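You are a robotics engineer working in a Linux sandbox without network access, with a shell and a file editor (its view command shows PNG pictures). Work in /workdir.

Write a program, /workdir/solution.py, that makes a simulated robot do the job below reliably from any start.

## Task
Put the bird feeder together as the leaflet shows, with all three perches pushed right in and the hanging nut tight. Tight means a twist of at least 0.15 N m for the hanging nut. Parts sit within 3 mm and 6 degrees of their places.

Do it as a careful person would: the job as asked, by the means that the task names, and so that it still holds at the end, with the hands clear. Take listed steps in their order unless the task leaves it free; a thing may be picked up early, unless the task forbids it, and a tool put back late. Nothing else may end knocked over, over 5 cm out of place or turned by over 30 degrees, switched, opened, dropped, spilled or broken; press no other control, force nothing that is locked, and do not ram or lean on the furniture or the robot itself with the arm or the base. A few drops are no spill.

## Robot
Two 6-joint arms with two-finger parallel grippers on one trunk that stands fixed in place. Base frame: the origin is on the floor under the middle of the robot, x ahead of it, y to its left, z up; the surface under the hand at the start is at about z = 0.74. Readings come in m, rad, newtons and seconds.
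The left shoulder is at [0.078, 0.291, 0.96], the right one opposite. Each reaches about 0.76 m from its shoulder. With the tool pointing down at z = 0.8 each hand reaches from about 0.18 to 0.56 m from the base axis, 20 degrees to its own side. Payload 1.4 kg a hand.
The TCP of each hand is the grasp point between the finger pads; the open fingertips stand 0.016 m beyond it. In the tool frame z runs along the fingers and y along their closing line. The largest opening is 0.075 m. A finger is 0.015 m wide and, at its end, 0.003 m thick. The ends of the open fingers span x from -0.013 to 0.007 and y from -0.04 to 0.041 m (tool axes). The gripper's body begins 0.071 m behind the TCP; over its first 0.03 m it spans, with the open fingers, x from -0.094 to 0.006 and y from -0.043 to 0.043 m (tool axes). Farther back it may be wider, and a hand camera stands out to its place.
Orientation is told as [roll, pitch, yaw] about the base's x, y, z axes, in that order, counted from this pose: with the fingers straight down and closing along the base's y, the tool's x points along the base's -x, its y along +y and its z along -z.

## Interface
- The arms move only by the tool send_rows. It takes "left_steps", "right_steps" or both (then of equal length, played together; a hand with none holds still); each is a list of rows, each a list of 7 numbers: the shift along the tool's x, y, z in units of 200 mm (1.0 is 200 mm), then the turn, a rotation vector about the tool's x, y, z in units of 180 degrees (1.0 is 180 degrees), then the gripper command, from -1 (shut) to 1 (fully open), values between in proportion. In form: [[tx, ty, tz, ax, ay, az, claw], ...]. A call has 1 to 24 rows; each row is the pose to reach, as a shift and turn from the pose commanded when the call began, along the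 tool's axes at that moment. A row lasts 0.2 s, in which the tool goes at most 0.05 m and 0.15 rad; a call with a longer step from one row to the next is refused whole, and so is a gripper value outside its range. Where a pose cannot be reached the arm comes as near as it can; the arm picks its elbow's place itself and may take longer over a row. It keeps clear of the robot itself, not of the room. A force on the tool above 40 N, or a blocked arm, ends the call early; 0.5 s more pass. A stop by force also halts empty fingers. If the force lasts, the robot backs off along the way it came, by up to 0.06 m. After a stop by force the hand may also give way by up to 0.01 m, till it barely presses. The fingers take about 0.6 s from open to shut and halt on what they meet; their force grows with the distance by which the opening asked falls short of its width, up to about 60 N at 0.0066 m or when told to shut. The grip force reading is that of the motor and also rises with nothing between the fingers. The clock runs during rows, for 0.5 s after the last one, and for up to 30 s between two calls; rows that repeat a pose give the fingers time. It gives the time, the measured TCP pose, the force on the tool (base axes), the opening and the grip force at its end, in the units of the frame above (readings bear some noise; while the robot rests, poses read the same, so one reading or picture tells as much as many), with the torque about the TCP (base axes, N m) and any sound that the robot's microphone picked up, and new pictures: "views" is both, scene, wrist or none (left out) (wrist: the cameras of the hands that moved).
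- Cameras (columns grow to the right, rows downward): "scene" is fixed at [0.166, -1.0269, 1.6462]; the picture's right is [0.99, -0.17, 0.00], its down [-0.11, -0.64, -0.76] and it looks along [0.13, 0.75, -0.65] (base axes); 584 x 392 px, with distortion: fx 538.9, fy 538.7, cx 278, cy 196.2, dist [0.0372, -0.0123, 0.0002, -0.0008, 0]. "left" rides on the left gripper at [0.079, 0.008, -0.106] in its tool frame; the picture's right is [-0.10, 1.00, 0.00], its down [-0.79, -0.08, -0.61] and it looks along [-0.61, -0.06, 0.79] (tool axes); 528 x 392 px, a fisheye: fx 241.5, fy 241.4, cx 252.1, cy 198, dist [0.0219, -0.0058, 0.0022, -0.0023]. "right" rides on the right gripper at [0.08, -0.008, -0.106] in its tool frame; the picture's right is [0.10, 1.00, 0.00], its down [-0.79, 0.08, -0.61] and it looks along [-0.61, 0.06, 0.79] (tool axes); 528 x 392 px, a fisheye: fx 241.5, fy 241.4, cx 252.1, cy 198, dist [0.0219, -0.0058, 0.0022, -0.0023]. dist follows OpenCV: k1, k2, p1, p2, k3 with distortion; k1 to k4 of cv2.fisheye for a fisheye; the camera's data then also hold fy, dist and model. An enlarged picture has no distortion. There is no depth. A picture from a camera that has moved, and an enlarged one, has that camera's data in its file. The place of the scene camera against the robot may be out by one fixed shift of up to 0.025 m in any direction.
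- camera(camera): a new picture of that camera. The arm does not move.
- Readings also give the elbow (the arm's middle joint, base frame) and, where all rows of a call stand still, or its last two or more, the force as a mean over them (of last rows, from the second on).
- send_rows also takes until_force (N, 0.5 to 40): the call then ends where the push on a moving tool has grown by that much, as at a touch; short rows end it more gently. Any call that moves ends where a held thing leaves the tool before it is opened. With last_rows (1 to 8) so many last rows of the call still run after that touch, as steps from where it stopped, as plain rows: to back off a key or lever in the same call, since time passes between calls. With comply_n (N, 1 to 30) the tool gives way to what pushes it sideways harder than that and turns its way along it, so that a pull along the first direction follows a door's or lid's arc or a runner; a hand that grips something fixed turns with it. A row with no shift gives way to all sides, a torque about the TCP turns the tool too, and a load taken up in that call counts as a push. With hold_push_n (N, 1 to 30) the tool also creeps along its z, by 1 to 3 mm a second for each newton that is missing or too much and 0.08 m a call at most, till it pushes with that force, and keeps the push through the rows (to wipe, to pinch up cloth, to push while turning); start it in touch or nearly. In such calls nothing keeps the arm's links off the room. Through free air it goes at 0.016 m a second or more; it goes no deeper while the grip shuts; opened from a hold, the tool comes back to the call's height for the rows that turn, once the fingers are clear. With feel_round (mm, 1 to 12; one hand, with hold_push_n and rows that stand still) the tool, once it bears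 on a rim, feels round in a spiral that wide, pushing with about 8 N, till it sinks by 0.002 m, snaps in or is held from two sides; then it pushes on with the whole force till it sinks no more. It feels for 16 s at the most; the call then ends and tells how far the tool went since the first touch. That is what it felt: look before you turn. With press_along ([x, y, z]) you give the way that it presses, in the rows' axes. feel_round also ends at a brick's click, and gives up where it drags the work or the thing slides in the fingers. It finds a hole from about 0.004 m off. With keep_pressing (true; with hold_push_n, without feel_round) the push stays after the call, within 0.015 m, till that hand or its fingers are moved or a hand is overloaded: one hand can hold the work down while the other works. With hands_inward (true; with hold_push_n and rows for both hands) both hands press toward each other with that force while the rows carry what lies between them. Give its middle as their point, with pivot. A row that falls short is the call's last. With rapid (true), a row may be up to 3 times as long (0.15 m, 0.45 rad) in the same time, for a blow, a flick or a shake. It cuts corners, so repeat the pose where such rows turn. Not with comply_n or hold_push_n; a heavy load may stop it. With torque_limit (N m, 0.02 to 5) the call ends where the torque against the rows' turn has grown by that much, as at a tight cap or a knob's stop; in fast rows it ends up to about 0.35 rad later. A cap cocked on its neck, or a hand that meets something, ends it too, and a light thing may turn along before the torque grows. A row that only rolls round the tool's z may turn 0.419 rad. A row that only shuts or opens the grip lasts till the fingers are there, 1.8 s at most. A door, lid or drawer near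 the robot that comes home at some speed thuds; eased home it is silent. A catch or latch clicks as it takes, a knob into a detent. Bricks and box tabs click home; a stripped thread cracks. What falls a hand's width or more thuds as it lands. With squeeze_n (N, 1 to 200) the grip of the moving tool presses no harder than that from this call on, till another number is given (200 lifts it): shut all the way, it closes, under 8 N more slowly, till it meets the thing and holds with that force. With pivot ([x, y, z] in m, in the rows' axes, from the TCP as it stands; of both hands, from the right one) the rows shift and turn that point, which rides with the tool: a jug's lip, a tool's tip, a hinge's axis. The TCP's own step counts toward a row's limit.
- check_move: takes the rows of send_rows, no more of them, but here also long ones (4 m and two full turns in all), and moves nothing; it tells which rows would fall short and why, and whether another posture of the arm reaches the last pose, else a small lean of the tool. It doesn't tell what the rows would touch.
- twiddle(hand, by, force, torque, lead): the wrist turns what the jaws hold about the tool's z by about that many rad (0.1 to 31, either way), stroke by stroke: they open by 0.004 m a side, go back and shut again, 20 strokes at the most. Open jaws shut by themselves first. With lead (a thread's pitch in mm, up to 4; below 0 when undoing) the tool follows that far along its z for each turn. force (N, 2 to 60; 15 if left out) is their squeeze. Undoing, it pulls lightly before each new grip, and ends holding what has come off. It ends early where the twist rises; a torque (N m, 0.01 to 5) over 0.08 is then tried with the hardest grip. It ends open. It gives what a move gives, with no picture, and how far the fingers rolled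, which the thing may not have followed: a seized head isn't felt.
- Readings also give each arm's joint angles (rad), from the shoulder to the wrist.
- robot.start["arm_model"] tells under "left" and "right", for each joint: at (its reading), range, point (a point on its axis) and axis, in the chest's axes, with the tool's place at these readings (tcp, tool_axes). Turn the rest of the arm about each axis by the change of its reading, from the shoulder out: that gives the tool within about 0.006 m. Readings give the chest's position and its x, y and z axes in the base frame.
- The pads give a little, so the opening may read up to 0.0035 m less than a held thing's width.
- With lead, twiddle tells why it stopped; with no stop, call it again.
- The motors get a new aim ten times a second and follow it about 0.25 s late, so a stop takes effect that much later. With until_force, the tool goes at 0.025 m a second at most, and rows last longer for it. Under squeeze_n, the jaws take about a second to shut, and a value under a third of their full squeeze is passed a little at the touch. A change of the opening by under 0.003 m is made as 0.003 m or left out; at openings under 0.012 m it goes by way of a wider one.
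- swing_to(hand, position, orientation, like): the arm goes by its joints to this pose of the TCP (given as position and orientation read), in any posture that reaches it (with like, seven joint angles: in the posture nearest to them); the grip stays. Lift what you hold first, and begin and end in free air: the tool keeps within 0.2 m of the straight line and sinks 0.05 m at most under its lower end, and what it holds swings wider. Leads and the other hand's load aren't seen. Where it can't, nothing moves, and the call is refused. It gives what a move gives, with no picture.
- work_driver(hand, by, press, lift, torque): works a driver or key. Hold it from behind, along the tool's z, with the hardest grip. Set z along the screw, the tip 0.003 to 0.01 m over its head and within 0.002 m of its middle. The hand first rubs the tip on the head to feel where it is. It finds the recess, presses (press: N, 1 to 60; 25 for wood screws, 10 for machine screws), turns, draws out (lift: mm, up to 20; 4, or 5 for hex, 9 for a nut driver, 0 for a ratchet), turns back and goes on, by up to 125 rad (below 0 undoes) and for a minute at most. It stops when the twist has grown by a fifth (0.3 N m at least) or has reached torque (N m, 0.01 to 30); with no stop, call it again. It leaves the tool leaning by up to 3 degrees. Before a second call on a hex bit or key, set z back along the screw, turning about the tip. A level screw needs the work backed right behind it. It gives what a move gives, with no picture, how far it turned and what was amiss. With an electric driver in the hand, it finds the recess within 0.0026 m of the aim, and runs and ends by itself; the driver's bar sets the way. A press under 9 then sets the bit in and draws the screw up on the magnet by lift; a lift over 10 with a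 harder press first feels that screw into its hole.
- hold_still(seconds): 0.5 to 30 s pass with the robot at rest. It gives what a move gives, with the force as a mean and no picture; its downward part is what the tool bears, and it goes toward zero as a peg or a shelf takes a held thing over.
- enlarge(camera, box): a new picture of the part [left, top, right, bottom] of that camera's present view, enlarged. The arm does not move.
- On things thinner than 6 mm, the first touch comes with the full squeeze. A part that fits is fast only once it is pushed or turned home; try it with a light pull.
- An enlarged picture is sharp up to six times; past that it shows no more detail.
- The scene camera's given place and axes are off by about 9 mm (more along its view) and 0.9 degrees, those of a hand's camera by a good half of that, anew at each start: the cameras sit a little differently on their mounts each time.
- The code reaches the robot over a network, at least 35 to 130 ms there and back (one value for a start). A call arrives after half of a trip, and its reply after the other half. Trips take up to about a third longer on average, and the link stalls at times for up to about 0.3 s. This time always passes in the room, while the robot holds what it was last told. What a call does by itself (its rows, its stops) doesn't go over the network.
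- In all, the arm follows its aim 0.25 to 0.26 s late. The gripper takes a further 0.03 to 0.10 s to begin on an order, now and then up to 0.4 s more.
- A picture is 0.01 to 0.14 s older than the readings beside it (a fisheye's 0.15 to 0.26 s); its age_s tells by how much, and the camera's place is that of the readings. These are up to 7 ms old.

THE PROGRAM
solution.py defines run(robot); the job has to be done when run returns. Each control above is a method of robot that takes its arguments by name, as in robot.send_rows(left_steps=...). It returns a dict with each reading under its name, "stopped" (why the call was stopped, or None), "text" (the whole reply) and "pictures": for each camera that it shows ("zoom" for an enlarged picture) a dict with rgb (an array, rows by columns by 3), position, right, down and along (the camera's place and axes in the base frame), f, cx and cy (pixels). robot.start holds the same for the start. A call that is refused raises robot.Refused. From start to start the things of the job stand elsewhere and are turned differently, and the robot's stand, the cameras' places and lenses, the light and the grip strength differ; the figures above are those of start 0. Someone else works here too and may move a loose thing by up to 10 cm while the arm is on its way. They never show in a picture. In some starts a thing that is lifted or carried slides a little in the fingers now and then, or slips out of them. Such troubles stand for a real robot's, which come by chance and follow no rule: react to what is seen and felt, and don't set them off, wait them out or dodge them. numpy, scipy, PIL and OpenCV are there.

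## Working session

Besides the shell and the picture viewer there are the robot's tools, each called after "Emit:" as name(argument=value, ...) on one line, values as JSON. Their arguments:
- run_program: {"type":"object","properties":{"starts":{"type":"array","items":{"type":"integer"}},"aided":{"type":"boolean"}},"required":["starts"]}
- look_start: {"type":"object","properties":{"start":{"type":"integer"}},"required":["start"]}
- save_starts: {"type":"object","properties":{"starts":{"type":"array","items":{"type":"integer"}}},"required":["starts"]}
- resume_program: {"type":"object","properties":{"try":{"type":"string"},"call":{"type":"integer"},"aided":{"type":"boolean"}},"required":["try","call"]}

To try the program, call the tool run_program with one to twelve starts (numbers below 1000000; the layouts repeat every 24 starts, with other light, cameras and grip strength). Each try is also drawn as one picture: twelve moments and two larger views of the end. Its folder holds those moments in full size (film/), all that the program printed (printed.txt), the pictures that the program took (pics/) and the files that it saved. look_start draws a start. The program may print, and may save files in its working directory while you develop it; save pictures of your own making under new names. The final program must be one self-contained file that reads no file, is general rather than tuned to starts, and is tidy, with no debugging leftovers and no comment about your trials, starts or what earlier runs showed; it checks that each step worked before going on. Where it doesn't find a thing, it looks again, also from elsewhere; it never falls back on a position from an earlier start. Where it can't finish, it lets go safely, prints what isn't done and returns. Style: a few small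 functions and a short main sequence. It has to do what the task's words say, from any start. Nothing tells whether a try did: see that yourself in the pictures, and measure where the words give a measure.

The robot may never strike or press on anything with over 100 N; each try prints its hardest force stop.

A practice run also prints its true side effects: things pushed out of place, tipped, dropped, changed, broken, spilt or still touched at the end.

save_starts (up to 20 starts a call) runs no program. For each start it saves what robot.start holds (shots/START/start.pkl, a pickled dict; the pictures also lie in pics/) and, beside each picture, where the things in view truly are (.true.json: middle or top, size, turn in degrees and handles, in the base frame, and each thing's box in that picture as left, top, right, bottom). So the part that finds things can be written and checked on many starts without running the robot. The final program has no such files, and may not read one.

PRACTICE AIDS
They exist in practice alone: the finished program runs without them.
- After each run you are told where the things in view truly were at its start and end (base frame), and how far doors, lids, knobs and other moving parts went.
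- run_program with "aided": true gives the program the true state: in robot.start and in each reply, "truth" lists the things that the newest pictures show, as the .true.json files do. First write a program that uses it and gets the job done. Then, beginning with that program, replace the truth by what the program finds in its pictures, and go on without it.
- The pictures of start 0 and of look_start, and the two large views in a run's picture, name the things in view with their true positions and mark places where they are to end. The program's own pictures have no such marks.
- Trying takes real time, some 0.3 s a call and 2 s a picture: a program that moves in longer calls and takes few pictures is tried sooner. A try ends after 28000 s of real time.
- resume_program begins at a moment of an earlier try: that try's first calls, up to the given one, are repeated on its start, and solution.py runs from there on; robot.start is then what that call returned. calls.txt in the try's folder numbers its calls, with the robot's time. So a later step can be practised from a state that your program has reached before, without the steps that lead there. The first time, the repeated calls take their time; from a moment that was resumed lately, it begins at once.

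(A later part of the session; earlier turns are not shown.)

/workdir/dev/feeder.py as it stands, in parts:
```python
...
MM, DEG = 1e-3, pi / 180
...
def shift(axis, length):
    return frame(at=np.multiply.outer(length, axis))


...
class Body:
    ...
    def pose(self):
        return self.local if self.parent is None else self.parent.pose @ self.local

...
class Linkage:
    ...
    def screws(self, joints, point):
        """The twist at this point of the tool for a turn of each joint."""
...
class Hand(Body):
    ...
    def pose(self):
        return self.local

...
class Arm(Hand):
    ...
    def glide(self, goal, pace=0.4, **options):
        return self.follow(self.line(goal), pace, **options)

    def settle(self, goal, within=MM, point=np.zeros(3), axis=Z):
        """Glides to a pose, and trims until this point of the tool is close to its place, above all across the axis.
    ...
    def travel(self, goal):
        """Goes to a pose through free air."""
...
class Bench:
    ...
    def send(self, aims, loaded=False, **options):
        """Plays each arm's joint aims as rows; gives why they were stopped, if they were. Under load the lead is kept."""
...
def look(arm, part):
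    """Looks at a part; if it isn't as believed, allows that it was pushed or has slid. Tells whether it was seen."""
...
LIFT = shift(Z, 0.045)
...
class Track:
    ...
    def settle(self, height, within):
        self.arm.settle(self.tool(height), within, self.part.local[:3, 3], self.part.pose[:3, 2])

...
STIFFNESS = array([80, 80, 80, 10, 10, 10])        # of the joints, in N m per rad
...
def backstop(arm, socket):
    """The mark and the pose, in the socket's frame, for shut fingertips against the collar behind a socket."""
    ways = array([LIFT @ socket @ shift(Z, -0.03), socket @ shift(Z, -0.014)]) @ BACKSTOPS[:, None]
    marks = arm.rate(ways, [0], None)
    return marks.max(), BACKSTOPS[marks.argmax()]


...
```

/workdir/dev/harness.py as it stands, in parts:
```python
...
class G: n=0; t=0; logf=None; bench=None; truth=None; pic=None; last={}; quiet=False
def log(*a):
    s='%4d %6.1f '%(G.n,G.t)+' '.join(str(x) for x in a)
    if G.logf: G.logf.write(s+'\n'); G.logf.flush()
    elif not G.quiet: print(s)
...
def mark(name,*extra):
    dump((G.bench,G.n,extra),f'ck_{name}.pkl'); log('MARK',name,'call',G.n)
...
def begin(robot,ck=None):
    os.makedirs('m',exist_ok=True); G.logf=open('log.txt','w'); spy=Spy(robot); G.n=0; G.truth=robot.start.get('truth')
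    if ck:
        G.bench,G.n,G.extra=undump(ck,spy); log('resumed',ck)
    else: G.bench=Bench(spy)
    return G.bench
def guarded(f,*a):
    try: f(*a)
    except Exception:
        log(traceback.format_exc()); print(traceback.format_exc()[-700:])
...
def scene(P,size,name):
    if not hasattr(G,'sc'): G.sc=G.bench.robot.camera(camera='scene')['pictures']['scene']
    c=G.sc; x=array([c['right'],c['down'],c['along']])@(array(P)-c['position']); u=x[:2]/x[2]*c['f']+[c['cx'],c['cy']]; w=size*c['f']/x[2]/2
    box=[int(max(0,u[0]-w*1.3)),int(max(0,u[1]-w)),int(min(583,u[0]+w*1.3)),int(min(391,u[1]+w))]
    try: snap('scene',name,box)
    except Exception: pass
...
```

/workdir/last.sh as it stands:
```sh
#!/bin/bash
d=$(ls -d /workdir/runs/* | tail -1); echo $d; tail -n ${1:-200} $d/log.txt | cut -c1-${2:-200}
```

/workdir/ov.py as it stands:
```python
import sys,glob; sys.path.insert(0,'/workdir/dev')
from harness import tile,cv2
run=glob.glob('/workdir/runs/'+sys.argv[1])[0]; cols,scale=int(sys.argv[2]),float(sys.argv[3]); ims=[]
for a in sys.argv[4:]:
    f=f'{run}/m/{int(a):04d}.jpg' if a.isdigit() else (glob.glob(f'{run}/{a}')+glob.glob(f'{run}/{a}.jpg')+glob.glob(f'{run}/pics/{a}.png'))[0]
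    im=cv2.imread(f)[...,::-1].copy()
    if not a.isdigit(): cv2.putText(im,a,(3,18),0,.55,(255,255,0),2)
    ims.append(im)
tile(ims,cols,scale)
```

Emit:
resume_program(try="032_start9", call=190)

```text
start 9: the program ran to its end; ended at 353 s after 23 calls; force stops 0; side effects: bf perch0 is still touched; picture: runs/033_start9/film.png
truly, at the start (base frame, m): feeder dish middle [0.296, 0.043, 0.84], turned 131.0 degrees; seed cone middle [0.241, 0.199, 0.762], turned -175.0 degrees; port collar middle [0.27, 0.307, 0.778], turned 85.0 degrees; perch middle [0.308, -0.151, 0.763], turned -90.0 degrees; perch middle [0.309, -0.211, 0.763], turned -90.0 degrees; perch middle [0.309, -0.271, 0.763], turned -90.0 degrees; seed tube middle [0.372, 0.2, 0.791], turned -163.0 degrees; feeder roof middle [0.461, -0.164, 0.765], turned -109.0 degrees; hanging nut middle [0.42, -0.306, 0.758], turned -112.0 degrees; bird feeder parts board middle [0.376, 0.019, 0.751], turned -90.0 degrees; bird feeder leaflet middle [0.71, 0.114, 0.873], turned -103.0 degrees
truly, at the end (base frame, m): feeder dish middle [0.459, 0.042, 0.84], turned 26.0 degrees; port collar middle [0.464, 0.05, 0.792], turned 146.0 degrees; perch middle [0.497, -0.039, 0.787], turned 24.0 degrees; perch middle [0.309, -0.211, 0.763], turned -90.0 degrees; perch middle [0.309, -0.271, 0.763], turned -90.0 degrees; seed tube middle [0.371, 0.2, 0.791], turned -163.0 degrees; feeder roof middle [0.461, -0.164, 0.765], turned -109.0 degrees; hanging nut middle [0.42, -0.306, 0.758], turned -112.0 degrees; bird feeder parts board middle [0.376, 0.019, 0.751], turned -90.0 degrees; bird feeder leaflet middle [0.71, 0.114, 0.873], turned -103.0 degrees
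```

```bash
cd /workdir; ./last.sh 90 200; python3 ov.py '033*' 4 .6 $(cd runs/033*; ls z?.jpg | sed 's/.jpg//')
```

```text
/workdir/runs/033_start9
 190    0.0 resumed /workdir/runs/032_start9/ck_perch_deep.pkl
 191  332.6 F 2 [-0.88  0.5  27.94 -0.25  0.24 -0.16] -1.8791569732082833
 193  334.5 F 8 [-1.48  0.34 24.9  -0.53  0.62 -0.24] -7.548134609361527
 195  336.5 F -3 [ 0.65  1.16 40.03  0.55 -2.35 -0.26] 0.4864809823260337
 197  338.5 F 0 [-0.26  0.43 32.    0.04 -0.91 -0.33] -0.5958112373900497
 199  340.4 F 6 [-1.37  0.21 25.55 -0.36  0.5  -0.31] -5.726805611031766
 201  342.3 F 10 [-2.87 -0.28 13.46 -1.34  2.63 -0.2 ] -7.183375952345958
 203  342.3 see L collar ok agree 0.80 chi 38.8 size 200 [-6.3 11.1  0.1 -0.1 -0.   0.8] 0.8s
 203  342.3 [462.56  35.44 748.99]
 204  345.5 F 12 [-2.76  0.21 24.34 -0.75  2.52 -0.22] -9.172599811470933
 206  345.5 see L collar ok agree 0.81 chi 1.5 size 200 [-0.9  0.2  0.5 -0.1  0.   0. ] 0.7s
 206  345.5 [462.02  35.95 748.99]
 207  348.4 F 14 [-2.69  0.07 24.03 -0.91  2.62 -0.11] -11.358809012057199
 209  348.4 see L collar ok agree 0.80 chi 0.3 size 200 [-0.5  0.   0.2 -0.1  0.   0.1] 0.8s
 209  348.4 [461.71  36.11 748.99]
 210  351.3 F 2 [-1.34  0.16 30.19 -0.48  1.63 -0.31] -0.033789546184788445
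 212  353.2 F -3 [ 1.64  0.55 56.36  1.6  -3.16 -0.57] 0.28895862899673436
```

View /workdir/pics/m.png

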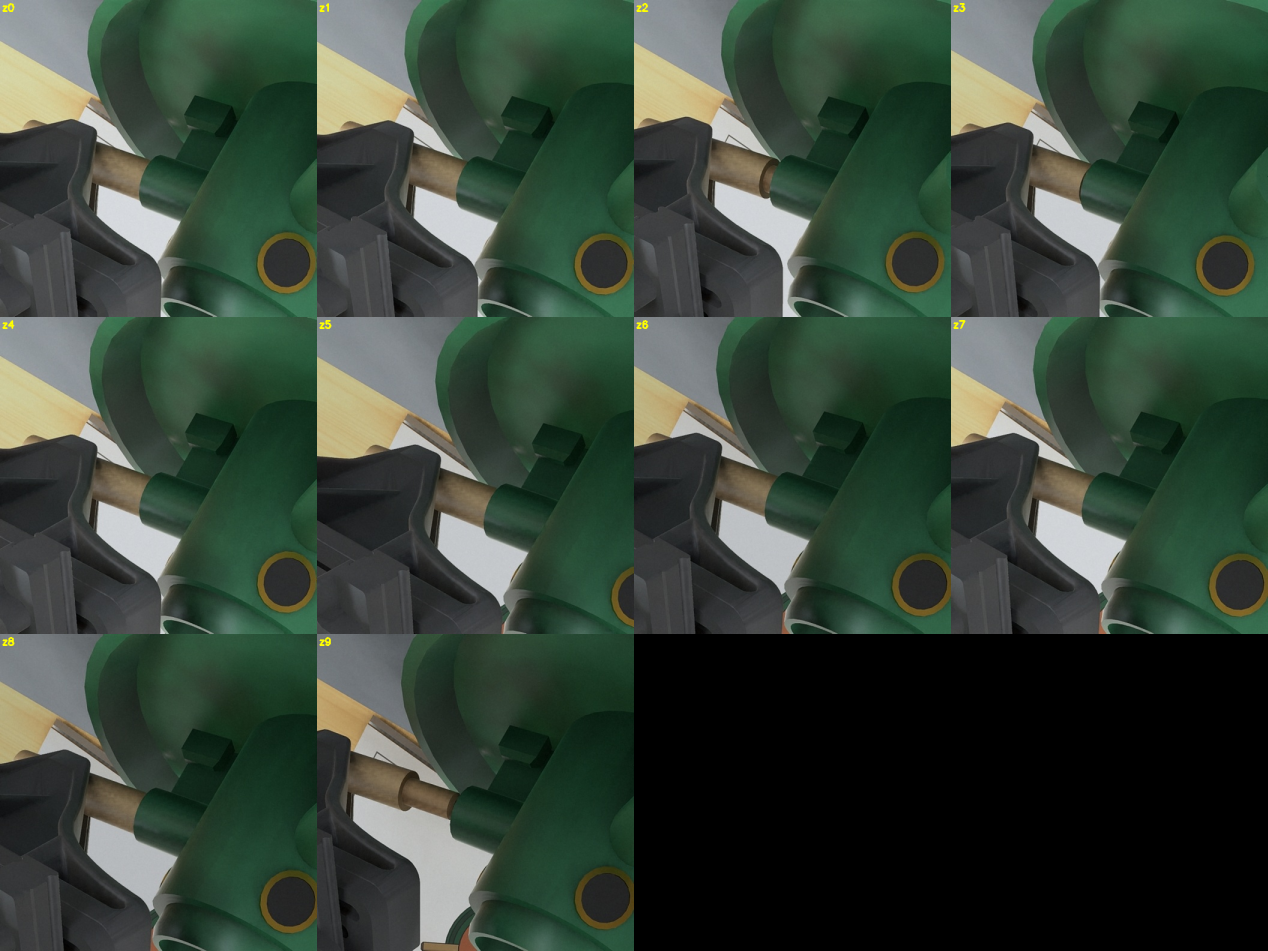

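```bash
cd /workdir; cat > solution.py <<'E'
import sys; sys.path.insert(0,'/workdir/dev')
from harness import *
def go(b):
    t,socket=G.extra; arm=b.right; holder=b.left; part,=arm.held; G.moves=False
    S=b.collar.pose@socket; m,P=backstop(holder,S); log(m,P.round(2))
    holder.travel(LIFT@S@shift(Z,-.03)@P); look(holder,b.collar); S=b.collar.pose@socket; holder.settle(S@shift(Z,-.01)@P,1.5*MM); look(holder,b.collar); S=b.collar.pose@socket
    holder.glide(S@shift(Z,-.002)@P,.2); push=-S[:3,2]; mark('backed',t,socket); scene(b.collar.middle,.25,'s0')
    q={a:a.joints for a in b.arms}; base={a:a.aim for a in b.arms}
    tau={arm:arm.linkage.screws(q[arm],part.local[:3,3])[:,:3]@push,holder:-holder.linkage.screws(q[holder],Z*.016)[:,:3]@push}; log(tau.values())
    def press(f,g):
        aims={a:base[a]+x*tau[a]/STIFFNESS for a,x in ((arm,f),(holder,g))}; n=int(max(abs(aims[a]-a.aim).max() for a in aims)/.06)+2
        s=b.send({a:np.linspace(a.aim,aims[a],n+1)[[*range(1,n+1),n]] for a in aims},True)
        log('F',f,arm.force@push,holder.force@push,'h %.1f'%(t.height*1e3),'R',((arm.joints-q[arm])*1e3).round(),'L',((holder.joints-q[holder])*1e3).round()); return s
    for f in (3,10,15,20,25,30,35):
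        if press(f,f): break
        if f>=15:
            if f==30: scene(b.collar.middle,.25,'s1')
            press(1,1); press(-1.5,1); press(1,1)
def run(robot):
    b=begin(robot,'/workdir/runs/032_start9/ck_perch_deep.pkl'); guarded(go,b)
E
```

```text
(no output)
```

Emit:
resume_program(try="032_start9", call=190)

```text
start 9: the program ran to its end; ended at 353 s after 15 calls; force stops 0; side effects: bf collar is still touched; bf perch0 is still touched; picture: runs/034_start9/film.png
truly, at the start (base frame, m): feeder dish middle [0.296, 0.043, 0.84], turned 131.0 degrees; seed cone middle [0.241, 0.199, 0.762], turned -175.0 degrees; port collar middle [0.27, 0.307, 0.778], turned 85.0 degrees; perch middle [0.308, -0.151, 0.763], turned -90.0 degrees; perch middle [0.309, -0.211, 0.763], turned -90.0 degrees; perch middle [0.309, -0.271, 0.763], turned -90.0 degrees; seed tube middle [0.372, 0.2, 0.791], turned -163.0 degrees; feeder roof middle [0.461, -0.164, 0.765], turned -109.0 degrees; hanging nut middle [0.42, -0.306, 0.758], turned -112.0 degrees; bird feeder parts board middle [0.376, 0.019, 0.751], turned -90.0 degrees; bird feeder leaflet middle [0.71, 0.114, 0.873], turned -103.0 degrees
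truly, at the end (base frame, m): feeder dish middle [0.464, 0.032, 0.84], turned 25.0 degrees; port collar middle [0.469, 0.038, 0.792], turned 144.0 degrees; perch middle [0.492, -0.031, 0.787], turned 25.0 degrees; perch middle [0.309, -0.271, 0.763], turned -90.0 degrees; seed tube middle [0.372, 0.2, 0.791], turned -163.0 degrees; feeder roof middle [0.461, -0.164, 0.765], turned -109.0 degrees; hanging nut middle [0.42, -0.306, 0.758], turned -112.0 degrees; bird feeder parts board middle [0.376, 0.019, 0.751], turned -90.0 degrees; bird feeder leaflet middle [0.71, 0.114, 0.873], turned -103.0 degrees
```

```bash
cd /workdir; ./last.sh 90 200
```

```text
/workdir/runs/034_start9
 190    0.0 resumed /workdir/runs/032_start9/ck_perch_deep.pkl
 190    0.0 0.9808528916626608 [[-0.    0.64  0.77 -0.01]
 [-1.   -0.    0.    0.  ]
 [ 0.   -0.77  0.64 -0.04]
 [ 0.    0.    0.    1.  ]]
 192  334.3 see L collar ok agree 0.77 chi 3.1 size 200 [-0.3  1.1 -1.3  0.4  0.3  0. ] 0.8s
 195  338.8 see L collar ok agree 0.80 chi 7.7 size 200 [-1.4 -1.5  0.   0.1  0.1 -0.4] 0.6s
 196  341.2 MARK backed call 196
 198  341.2 dict_values([array([ 0.51, -0.03, -0.07, -0.04, -0.18,  0.  ]), array([ 0.26, -0.12, -0.24, -0.13, -0.07,  0.03])])
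 199  342.6 F 3 -3.5317466395705033 3.7165882741307117 h 27.6 R [ 3. -0. -4.  6. -6.  4.] L [ 4.  0. -1. -1.  2.  5.]
 200  344.4 F 10 -9.42912780705007 10.587340789500736 h 24.7 R [  6.  -1.  -5.   7. -12.   5.] L [ 6.  0. -2. -5. -2.  9.]
 201  345.8 F 15 -14.300379654061437 15.574177495055617 h 22.6 R [  9.  -1.  -6.   9. -17.   5.] L [ 8. -0. -2. -8. -4. 11.]
 202  347.8 F 1 -1.7268447485746943 1.5386758612627702 h 29.0 R [ 1. -0. -7. 15. -3.  5.] L [ 5.  1. -2.  2.  6.  5.]
 203  349.0 F -1.5 -0.35758972452680265 1.8831811902352178 h 34.7 R [-4.  1. -9. 18. 15.  4.] L [ 5.  0. -2.  0.  7.  5.]
 204  350.2 F 1 -2.252531224128193 0.9212028419209711 h 29.4 R [ 1.  0. -8. 16. -1.  4.] L [ 5.  1. -2. -0.  7.  6.]
 205  352.9   reply send_rows stopped in row 8 (right hand): the arm was blocked; the commanded pose is now the measured one ['stops so far: 1', 'stopped in row 8 (right hand): the arm was blocked; th
 205  352.9 F 20 -0.19237345398101988 -0.4570191661450613 h 32.3 R [10.  0. -6. 21. 40.  3.] L [10.  2. -5. 32. 28. -3.]
```

```bash
cd /workdir; cat > solution.py <<'E'
import sys; sys.path.insert(0,'/workdir/dev')
from harness import *
def go(b):
    t,socket=G.extra; arm=b.right; holder=b.left; part,=arm.held; G.moves=False
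    S=b.collar.pose@socket; push=-S[:3,2]
    q={a:a.joints for a in b.arms}; base={a:a.aim for a in b.arms}
    tau={arm:arm.linkage.screws(q[arm],part.local[:3,3])[:,:3]@push,holder:-holder.linkage.screws(q[holder],Z*.016)[:,:3]@push}; log(tau.values())
    def press(f,g):
        aims={a:base[a]+x*tau[a]/STIFFNESS for a,x in ((arm,f),(holder,g))}; n=int(max(abs(aims[a]-a.aim).max() for a in aims)/.06)+2
        s=b.send({a:np.linspace(a.aim,aims[a],n+1)[[*range(1,n+1),n]] for a in aims},True)
        log('F',f,arm.force@push,holder.force@push,'h %.1f'%(t.height*1e3),'R',((arm.joints-q[arm])*1e3).round(),'L',((holder.joints-q[holder])*1e3).round(),G.reply['text'][-60:].replace('\n','|')); return s
    for f in (3,8,12,16,19,22,25,28,31,34,37):
        if press(f,f): break
    else:
        for f in (28,18,8): press(f,f)
    press(1,1); press(-1.5,1); press(-3,1); press(1,1)
def run(robot):
    b=begin(robot,'/workdir/runs/034_start9/ck_backed.pkl'); guarded(go,b)
E
```

```text
(no output)
```

Emit:
resume_program(try="034_start9", call=196)

```text
start 9: the program ran to its end; ended at 355 s after 10 calls; force stops 0; side effects: bf collar is still touched; bf perch0 is still touched; picture: runs/035_start9/film.png
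truly, at the start (base frame, m): feeder dish middle [0.296, 0.043, 0.84], turned 131.0 degrees; seed cone middle [0.241, 0.199, 0.762], turned -175.0 degrees; port collar middle [0.27, 0.307, 0.778], turned 85.0 degrees; perch middle [0.308, -0.151, 0.763], turned -90.0 degrees; perch middle [0.309, -0.211, 0.763], turned -90.0 degrees; perch middle [0.309, -0.271, 0.763], turned -90.0 degrees; seed tube middle [0.372, 0.2, 0.791], turned -163.0 degrees; feeder roof middle [0.461, -0.164, 0.765], turned -109.0 degrees; hanging nut middle [0.42, -0.306, 0.758], turned -112.0 degrees; bird feeder parts board middle [0.376, 0.019, 0.751], turned -90.0 degrees; bird feeder leaflet middle [0.71, 0.114, 0.873], turned -103.0 degrees
truly, at the end (base frame, m): feeder dish middle [0.464, 0.032, 0.84], turned 25.0 degrees; port collar middle [0.47, 0.038, 0.792], turned 145.0 degrees; perch middle [0.493, -0.03, 0.786], turned 24.0 degrees; perch middle [0.309, -0.271, 0.763], turned -90.0 degrees; seed tube middle [0.372, 0.2, 0.791], turned -163.0 degrees; feeder roof middle [0.461, -0.164, 0.765], turned -109.0 degrees; hanging nut middle [0.42, -0.306, 0.758], turned -112.0 degrees; bird feeder parts board middle [0.376, 0.019, 0.751], turned -90.0 degrees; bird feeder leaflet middle [0.71, 0.114, 0.873], turned -103.0 degrees
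```

```bash
cd /workdir; ./last.sh 90 260
```

```text
/workdir/runs/035_start9
 196    0.0 resumed /workdir/runs/034_start9/ck_backed.pkl
 196    0.0 dict_values([array([ 0.51, -0.03, -0.07, -0.04, -0.18,  0.  ]), array([ 0.26, -0.12, -0.24, -0.13, -0.07,  0.03])])
 197  342.4 F 3 -2.4050304089095835 3.631176081188762 h 27.7 R [ 2. -1. -4.  9. -6.  4.] L [ 4. -1. -2. -1.  3.  4.] st axes: [[1.0, 0.0, 0.0], [0.0, 1.0, 0.0], [0.0, 0.0, 1.0]]
 198  343.8 F 8 -8.904175951076496 8.879220167746823 h 25.6 R [  5.  -1.  -5.   9. -11.   5.] L [ 4. -0. -4. -2. -1.  5.] st axes: [[1.0, 0.0, 0.0], [0.0, 1.0, 0.0], [0.0, 0.0, 1.0]]
 199  345.2 F 12 -12.262696112481295 12.047903969137817 h 23.9 R [  7.  -1.  -5.   8. -14.   5.] L [ 5.  0. -3. -6. -2.  8.] st axes: [[1.0, 0.0, 0.0], [0.0, 1.0, 0.0], [0.0, 0.0, 1.0]]
 200  346.6 F 16 -15.421678310274228 15.84683341483958 h 22.2 R [  9.  -1.  -6.   8. -17.   6.] L [  7.  -1.  -1. -11.  -4.  10.] st axes: [[1.0, 0.0, 0.0], [0.0, 1.0, 0.0], [0.0, 0.0, 1.0]]
 201  347.8 F 19 -17.184591687097726 18.448098457885582 h 20.8 R [ 11.  -2.  -6.   8. -18.   7.] L [  9.  -1.  -4. -10.  -4.   9.] st axes: [[1.0, 0.0, 0.0], [0.0, 1.0, 0.0], [0.0, 0.0, 1.0]]
 202  349.5   reply send_rows stopped in row 3 (right hand): the arm was blocked; the commanded pose is now the measured one ['stops so far: 1', 'stopped in row 3 (right hand): the arm was blocked; the commanded pose is now the measured one']
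 202  349.5 F 22 -1.2035287493746913 -0.1932746911746658 h 29.8 R [15. -0. -4. 17. 40.  6.] L [ 9.  1. -4. 41. 28. -8.]  arm was blocked; the commanded pose is now the measured one
 203  350.7   reply send_rows None ['stops so far: 1']
 203  350.7 F 1 -1.5816211518333 2.788987158087125 h 29.1 R [ -5.  -1.  -1.   5. -19.   4.] L [ 3.  1. -2. -8. -1. 13.] 0.0, 0.0], [0.0, 1.0, 0.0], [0.0, 0.0, 1.0]]|stops so far: 1
 204  351.9   reply send_rows None ['stops so far: 1']
 204  351.9 F -1.5 0.31982970029985386 3.2264920386269074 h 31.4 R [ -9.  -0.  -2.   7. -16.   6.] L [  3.   1.  -1. -10.  -1.  13.] 0.0, 0.0], [0.0, 1.0, 0.0], [0.0, 0.0, 1.0]]|stops so far: 1
 205  353.1   reply send_rows None ['stops so far: 1']
 205  353.1 F -3 -1.164108945097906 3.228183434605052 h 36.4 R [-15.  -1.   1.   4.  -5.   6.] L [  3.   2.  -2. -10.  -2.  13.] 0], [0.0, 1.0, -0.0001], [0.0, 0.0001, 1.0]]|stops so far: 1
 206  354.6   reply send_rows None ['stops so far: 1']
 206  354.6 F 1 -1.5569215998844403 3.278716083800967 h 29.2 R [ -9.  -2.   1.   3. -28.   7.] L [  3.   2.  -2. -10.  -2.  13.] 0.0, 0.0], [0.0, 1.0, 0.0], [0.0, 0.0, 1.0]]|stops so far: 1
```

```bash
cd /workdir && ls && wc -l src/*.py dev/*.py && cat solution.py && ls runs | tail -5
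```

```text
build.py
dev
last.sh
mont.py
ov.py
pics
runs
shots
solution.py
src
start0
   261 src/a_geometry.py
   223 src/b_belief.py
   207 src/c_vision.py
   225 src/d_arm.py
   227 src/e_look.py
   170 src/f_handle.py
    26 src/g_perch.py
     7 dev/ed.py
    19 dev/fake.py
  1339 dev/feeder.py
   117 dev/harness.py
    60 dev/kin.py
    58 dev/mot.py
    16 dev/plot.py
    31 dev/sfit.py
    75 dev/shapes.py
    15 dev/t_collar.py
    20 dev/t_fing.py
    10 dev/t_fric.py
    11 dev/t_fric2.py
   175 dev/vis.py
  3292 total
import sys; sys.path.insert(0,'/workdir/dev')
from harness import *
def go(b):
    t,socket=G.extra; arm=b.right; holder=b.left; part,=arm.held; G.moves=False
    S=b.collar.pose@socket; push=-S[:3,2]
    q={a:a.joints for a in b.arms}; base={a:a.aim for a in b.arms}
    tau={arm:arm.linkage.screws(q[arm],part.local[:3,3])[:,:3]@push,holder:-holder.linkage.screws(q[holder],Z*.016)[:,:3]@push}; log(tau.values())
    def press(f,g):
        aims={a:base[a]+x*tau[a]/STIFFNESS for a,x in ((arm,f),(holder,g))}; n=int(max(abs(aims[a]-a.aim).max() for a in aims)/.06)+2
        s=b.send({a:np.linspace(a.aim,aims[a],n+1)[[*range(1,n+1),n]] for a in aims},True)
        log('F',f,arm.force@push,holder.force@push,'h %.1f'%(t.height*1e3),'R',((arm.joints-q[arm])*1e3).round(),'L',((holder.joints-q[holder])*1e3).round(),G.reply['text'][-60:].replace('\n','|')); return s
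    for f in (3,8,12,16,19,22,25,28,31,34,37):
        if press(f,f): break
    else:
        for f in (28,18,8): press(f,f)
    press(1,1); press(-1.5,1); press(-3,1); press(1,1)
def run(robot):
    b=begin(robot,'/workdir/runs/034_start9/ck_backed.pkl'); guarded(go,b)
031_start9
032_start9
033_start9
034_start9
035_start9
```

```bash
cd /workdir && cat src/a_geometry.py
```

```text
"""Puts the bird feeder together with two arms, guided by the cameras on the hands.

One Kalman filter holds the errors of both arms and cameras and the poses of all parts. It is fed by
fitting drawings of the parts to the edges in enlarged pictures. Grips and paths are planned on it.

Lengths are in metres, but in the drawings in millimetres. A pose is a 4x4 matrix, and most helpers
take stacks of poses too. A twist is a shift and a rotation vector, about the pose's own origin.
"""
import cv2
import numpy as np
from numpy import array, pi
from numpy.linalg import inv, solve
from scipy.sparse.csgraph import dijkstra
from scipy.spatial import ConvexHull
from scipy.spatial.distance import cdist
from scipy.spatial.transform import Rotation

MM, DEG = 1e-3, pi / 180
X, Y, Z = np.eye(3)
SAME = np.eye(4)
BOARD = 0.749                                  # height of the board's top: the table plus its thickness
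BOARD_SIZE = array([0.34, 0.84])
FINGERS_DOWN = np.diag([-1.0, 1, -1, 1])
OPEN = 0.075


class Trouble(Exception):
    """A step did not work out."""


# ---------------------------------------------------------------- geometry

def norm(v):
    return np.linalg.norm(v, axis=-1)


def unit(v):
    return v / (norm(v)[..., None] + 1e-12)


def wrap(angle, period=2 * pi):
    return (angle + period / 2) % period - period / 2


def rot(v):
    return Rotation.from_rotvec(np.reshape(v, (-1, 3))).as_matrix().reshape(np.shape(v) + (3,))


def frame(at=(0, 0, 0), turn=(0, 0, 0)):
    at, turn = np.broadcast_arrays(array(at, float), array(turn, float))
    pose = np.tile(SAME, at.shape[:-1] + (1, 1))
    pose[..., :3, :3], pose[..., :3, 3] = rot(np.array(turn)), at
    return pose


def shift(axis, length):
    return frame(at=np.multiply.outer(length, axis))


def spin(axis, angle):
    return frame(turn=np.multiply.outer(angle, axis))


def chain(*stacks):
    """Every product of one pose from each stack."""
    result = SAME[None]
    for stack in stacks:
        result = (result[:, None] @ np.reshape(stack, (1, -1, 4, 4))).reshape(-1, 4, 4)
    return result


def apply(pose, points):
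    return points @ np.swapaxes(pose[..., :3, :3], -1, -2) + (pose[:3, 3] if pose.ndim == 2 else pose[..., None, :3, 3])


def nudge(pose, twist):
    return frame(pose[:3, 3] + twist[..., :3], twist[..., 3:]) @ frame(-pose[:3, 3]) @ pose


def twist_between(start, end):
    turn = Rotation.from_matrix(end[..., :3, :3] @ np.swapaxes(start[..., :3, :3], -1, -2)).as_rotvec()
    return np.concatenate([end[..., :3, 3] - start[..., :3, 3], turn], -1)


def lever(offset):
    """Turns a twist about one point into the same twist about a point at this offset."""
    matrix = np.eye(6)
    matrix[:3, 3:] = np.cross(offset, np.eye(3))
    return matrix


def both(pose):
    """The pose's rotation, for both halves of a twist."""
    return np.kron(np.eye(2), pose[:3, :3])


def spread(*sigmas):
    """Covariance of a twist from six deviations in millimetres and degrees."""
    return np.diag((array(sigmas) * np.repeat([MM, DEG], 3)) ** 2)


def angles(count):
    return np.arange(count) * 2 * pi / count


def along(first, last, count):
    return first + (last - first) * (np.arange(count)[:, None] + 0.5) / max(count, 1)


# ---------------------------------------------------------------- drawings

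class Lathe:
    """A solid of revolution from its (radius, height) outline, drawn counter-clockwise."""

    def __init__(self, outline, pose=SAME):
        self.pose, self.back = pose, inv(pose)
        self.a = array(outline, float) * MM
        self.b = np.roll(self.a, -1, 0)
        self.normal = unit(self.b - self.a)[:, ::-1] * [1, -1]
        self.real = self.a[:, 0] + self.b[:, 0] > 0

    def edges(self, eye, step):
        """Points on rims and silhouettes, their tangents and outward directions, and which are sharp."""
        eye = apply(self.back, eye)
        bearing, found = np.arctan2(eye[1], eye[0]), []
        for a, b, n, before, real in zip(self.a, self.b, self.normal, np.roll(self.normal, 1, 0), self.real):
            if a[0] > 0:
                t = bearing + angles(int(np.clip(2 * pi * a[0] / step, 12, 120)))
                out, bisector = np.c_[np.cos(t), np.sin(t), 0 * t], unit(n + before)
                found.append((out * a[0] + Z * a[1], np.cross(Z, out), out * bisector[0] + Z * bisector[1],
                              np.full(len(t), n @ before < 0.9)))
            cosine = (a[0] - n[1] * (eye[2] - a[1]) / n[0]) / (norm(eye[:2]) + 1e-9) if abs(n[0]) > 1e-3 else 2
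            if real and abs(cosine) < 1:
                p = along(a, b, int(norm(b - a) / step + 0.6))
                for t in bearing + np.arccos(cosine) * array([1, -1]):
                    out, one = array([np.cos(t), np.sin(t), 0]), np.ones((len(p), 1))
                    found.append((p[:, :1] * out + p[:, 1:] * Z, one * (Z * n[0] - out * n[1]),
                                  one * (out * n[0] + Z * n[1]), np.ones(len(p), bool)))
        points, tangents, outward, sharp = map(np.concatenate, zip(*found))
        return apply(self.pose, points), tangents @ self.back[:3, :3], outward @ self.back[:3, :3], sharp

    def hit(self, eye, rays):
        """How far along each ray the solid is first met, in ray lengths."""
        p, d = apply(self.back, eye), rays @ self.pose[:3, :3]
        a, b, n = self.a[self.real], self.b[self.real], self.normal[self.real]
        nr, nz = n.T
        k, m = (a * n).sum(1) - nz * p[2], nz * d[:, 2:]
        dd, pd, pp = (d[:, :2] ** 2).sum(1)[:, None], (d[:, :2] @ p[:2])[:, None], p[:2] @ p[:2]
        with np.errstate(all="ignore"):
            root = nr * np.sqrt(k * k * dd + 2 * k * m * pd + m * m * pp - nr * nr * (pp * dd - pd * pd))
            t = (np.stack([root, -root]) - nr * nr * pd - k * m) / (nr * nr * dd - m * m)
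            r, z = np.sqrt(pp + 2 * t * pd + t * t * dd) - a[:, 0], p[2] + t * d[:, 2:] - a[:, 1]
            within = (z * nr >= r * nz) & (z * nr - r * nz <= norm(b - a)) & (abs(r * nr + z * nz) < 1e-6)
            return np.where(within & (t > 0), t, np.inf).min((0, 2))


class Hull:
    """A convex solid from its corners."""

    def __init__(self, corners, pose=SAME):
        corners = apply(pose, array(corners, float) * MM)
        hull = ConvexHull(corners)
        self.planes, normal = hull.equations, hull.equations[:, :3]
        self.lines = [(*corners[np.delete(face, k)], unit(normal[i] + normal[j]), normal[i] @ normal[j] < 0.85)
                      for i, face in enumerate(hull.simplices) for k, j in enumerate(hull.neighbors[i])
                      if j > i and normal[i] @ normal[j] < 0.9999]

    def edges(self, eye, step):
        found = []
        for a, b, outward, sharp in self.lines:
            p = along(a, b, int(norm(b - a) / step + 0.6))
            one = np.ones((len(p), 1))
            found.append((p, one * unit(b - a), one * outward, np.full(len(p), sharp)))
        return tuple(map(np.concatenate, zip(*found)))

    def hit(self, eye, rays):
        slope = rays @ self.planes[:, :3].T
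        with np.errstate(all="ignore"):
            t = -(self.planes[:, :3] @ eye + self.planes[:, 3]) / slope
        near, far = np.where(slope < 0, t, -np.inf).max(1), np.where(slope > 0, t, np.inf).min(1)
        return np.where((near < far) & (near > 0), near, np.inf)


def box(xs, ys, zs):
    return [(x, y, z) for x in xs for y in ys for z in zs]


def first_hit(solids, pose, eye, rays):
    eye, rays = apply(inv(pose), eye), rays @ pose[:3, :3]
    return np.min([solid.hit(eye, rays) for solid in solids], 0)


class Kind:
    """What is known of a part: its drawing, cylinders round it, how its colour stands out from grey,
    its pose at rest, the turn after which it repeats, and the height at which its drawing is cut off."""

    def __init__(self, name, solids, bulk, colour, rest=SAME, period=0.0, clear=False, cut=-1.0):
        self.name, self.solids, self.colour = name, solids, array(colour)
        self.rest, self.period, self.clear, self.cut = rest, period, clear, cut
        self.bulk = [(c[3] if len(c) > 3 else SAME, *(array(c[:3]) * MM)) for c in bulk]
        self.skin = np.concatenate([cylinder_points(*cylinder) for cylinder in self.bulk])
        self.middle = (self.skin.min(0) + self.skin.max(0)) / 2 * Z
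        self.radius = norm(self.skin - self.middle).max()


def cylinder_points(pose, radius, low, high):
    t = angles(int(radius / 0.003) + 4)
    heights = np.linspace(low, high, int((high - low) / 0.02) + 2)
    return apply(pose, array([(radius * np.cos(a), radius * np.sin(a), z) for a in t for z in heights]))


THIRDS = spin(Z, angles(3))
LYING = spin(Y, pi / 2)
FLOOR, ROD_TOP = 13.5 * MM, 182 * MM
SOCKETS, PORTS = (THIRDS @ shift(Z, height * MM) @ LYING for height in (24, 41))
EYE = shift(Z, 28 * MM) @ LYING

DISH = Kind("dish",
            [Lathe([(0, 0), (65.5, 0), (68.4, 24.2), (72.8, 24.2), (72.8, 24.3), (68.4, 24.3), (62.7, 13.5), (0, 13.5)]),
             Lathe([(0, 13.5), (3, 13.5), (3, 180.8), (1.8, 182), (0, 182)])]
            + [Hull(box((31, 43.7), (s * 3.6, s * 8.5), (13.5, 19.2)) + box((31, 43.7), (s * 5.5,), (20.8,)), third)
               for third in THIRDS for s in (1, -1)],
            [(73, 0, 22), (3, 22, 182)], (0, 1.12, 0.1), period=2 * pi / 3)
CONE = Kind("cone", [Lathe([(3.6, 0), (19, 0), (19, 12), (6.5, 27), (3.6, 27)])],
            [(19, 0, 14), (13, 14, 27)], (0, -0.53, 2.27))
COLLAR = Kind("collar",
              [Lathe([(20.4, 0), (28, 0), (28, 50), (23.8, 50), (23.8, 57), (22.8, 59), (20.3, 59)])]
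              + [Lathe([(0, 24), (7.9, 24), (7.9, 48), (5.5, 48), (4, 46.5), (4, 29), (0, 29)], s) for s in SOCKETS]
              + [Lathe([(0, 26), (7, 26), (7, 28.7), (5.5, 28.7), (5.5, 28.4), (0, 28.4)], port) for port in PORTS]
              + [Hull(box((25, 43.8), (-2.6, 2.6), (0, 20)), third) for third in THIRDS],
              [(28, 0, 50), (24, 50, 59)] + [(8, 27, 48, s) for s in SOCKETS], (0, 1.36, 0.06), period=2 * pi / 3)
PERCH = Kind("perch", [Lathe([(0, 0), (2.8, 0), (4, 1.2), (4, 18), (6, 18), (6, 72), (4, 74), (0, 74)])],
             [(6, 0, 74)], (0.8, -0.45, 0.69), shift(Z, 14 * MM) @ LYING @ shift(Z, -37 * MM), 2 * pi)
TUBE = Kind("tube", [Lathe([(24.4, 0), (27.3, 0), (27.3, 85), (24.4, 85)])], [(27.5, 0, 85)], (0, 0.19, -0.04),
            clear=True)
ROOF = Kind("roof", [Lathe([(3.4, 0), (55, 0), (55, 1.9), (28.8, 13), (12.6, 18), (12.6, 32.7), (3.4, 32.7)])],
            [(55, 0, 6), (42, 6, 13), (28, 13, 18), (13, 18, 33)], (0, -1.37, 1.41))
NUT = Kind("nut",
           [Lathe([(3.2, 0), (13, 0), (13, 12), (9.2, 12), (9.2, 14.1), (6.9, 16.1), (3.2, 16.1)]),
            Lathe(np.c_[11.8 + 2.6 * np.cos(angles(16)), 2.6 * np.sin(angles(16))], EYE)],
           [(13, 0, 14), (14.5, -2.6, 2.6, EYE)], (0, -0.55, 1.34),
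           shift(Z, 9 * MM) @ spin(Y, 110 * DEG) @ shift(Z, -21 * MM), 2 * pi)
ROD = Kind("rod", [Lathe([(0, -41), (2.95, -41), (2.95, -1), (1.9, 0), (0, 0)])], [(3, -40, 0)], (0, 0, 0), cut=-0.04)
TIPS = Kind("fingertips",
            [Hull(box((6, -6), (s * 37.5, s * 39.8), (16,)) + box((6,), (s * 37.5, s * 44.9), (-11.4,))
                  + box((-26.9,), (s * 37.5, s * 39.8), (-11.4,))) for s in (1, -1)],
            [(18, -46, 46, spin(X, pi / 2))], (-1, 0, 0), cut=-0.011)

# The hand, drawn a little too large for what it hides, and as spheres (x, y, z, radius) for what it may touch.
FINGER = [Hull(box((-10, 9), (-1, 4), (18,)) + box((-44, 9), (-1, 17), (-32,))),
          Hull(box((-44, 9), (0, 17), (-32,)) + box((-96, 9), (0, 31), (-58, -72)))]
FINGERS = {1: FINGER, -1: [Hull(box((-10, 9), (1, -4), (18,)) + box((-44, 9), (1, -17), (-32,))),
                           Hull(box((-44, 9), (0, -17), (-32,)) + box((-96, 9), (0, -31), (-58, -72)))]}
PALM = [Hull(box((-96, 9), (-46, 46), (-68, -100))), Hull(box((-78, -10), (-34, 34), (-100, -210))),
        Hull(box((62, 106), (-24, 24), (-112, -134)))]
FINGER_BALLS = array([(-4, 2, 13, 3), (4, 2, 13, 3), (-7, 2, 3, 4), (3, 2, 3, 4), (-14, 4, -9, 6), (1, 4, -9, 6),
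                      (-23, 6, -22, 9), (-2, 6, -22, 9), (-37, 10, -38, 12), (-5, 10, -38, 12), (-82, 14, -62, 13),
                      (-57, 14, -56, 15), (-32, 14, -56, 15), (-8, 14, -58, 15)]) * MM
PALM_BALLS = array([(x, y, -87, 18) for x in (-77, -44, -11) for y in (-27, 0, 27)]
                   + [(-44, 0, -125, 33), (-44, 0, -166, 42), (0, 0, -128, 8), (20, 0, -125, 8), (40, 0, -122, 8),
                      (58, 0, -119, 8), (85, 0, -114, 25)]) * MM
```

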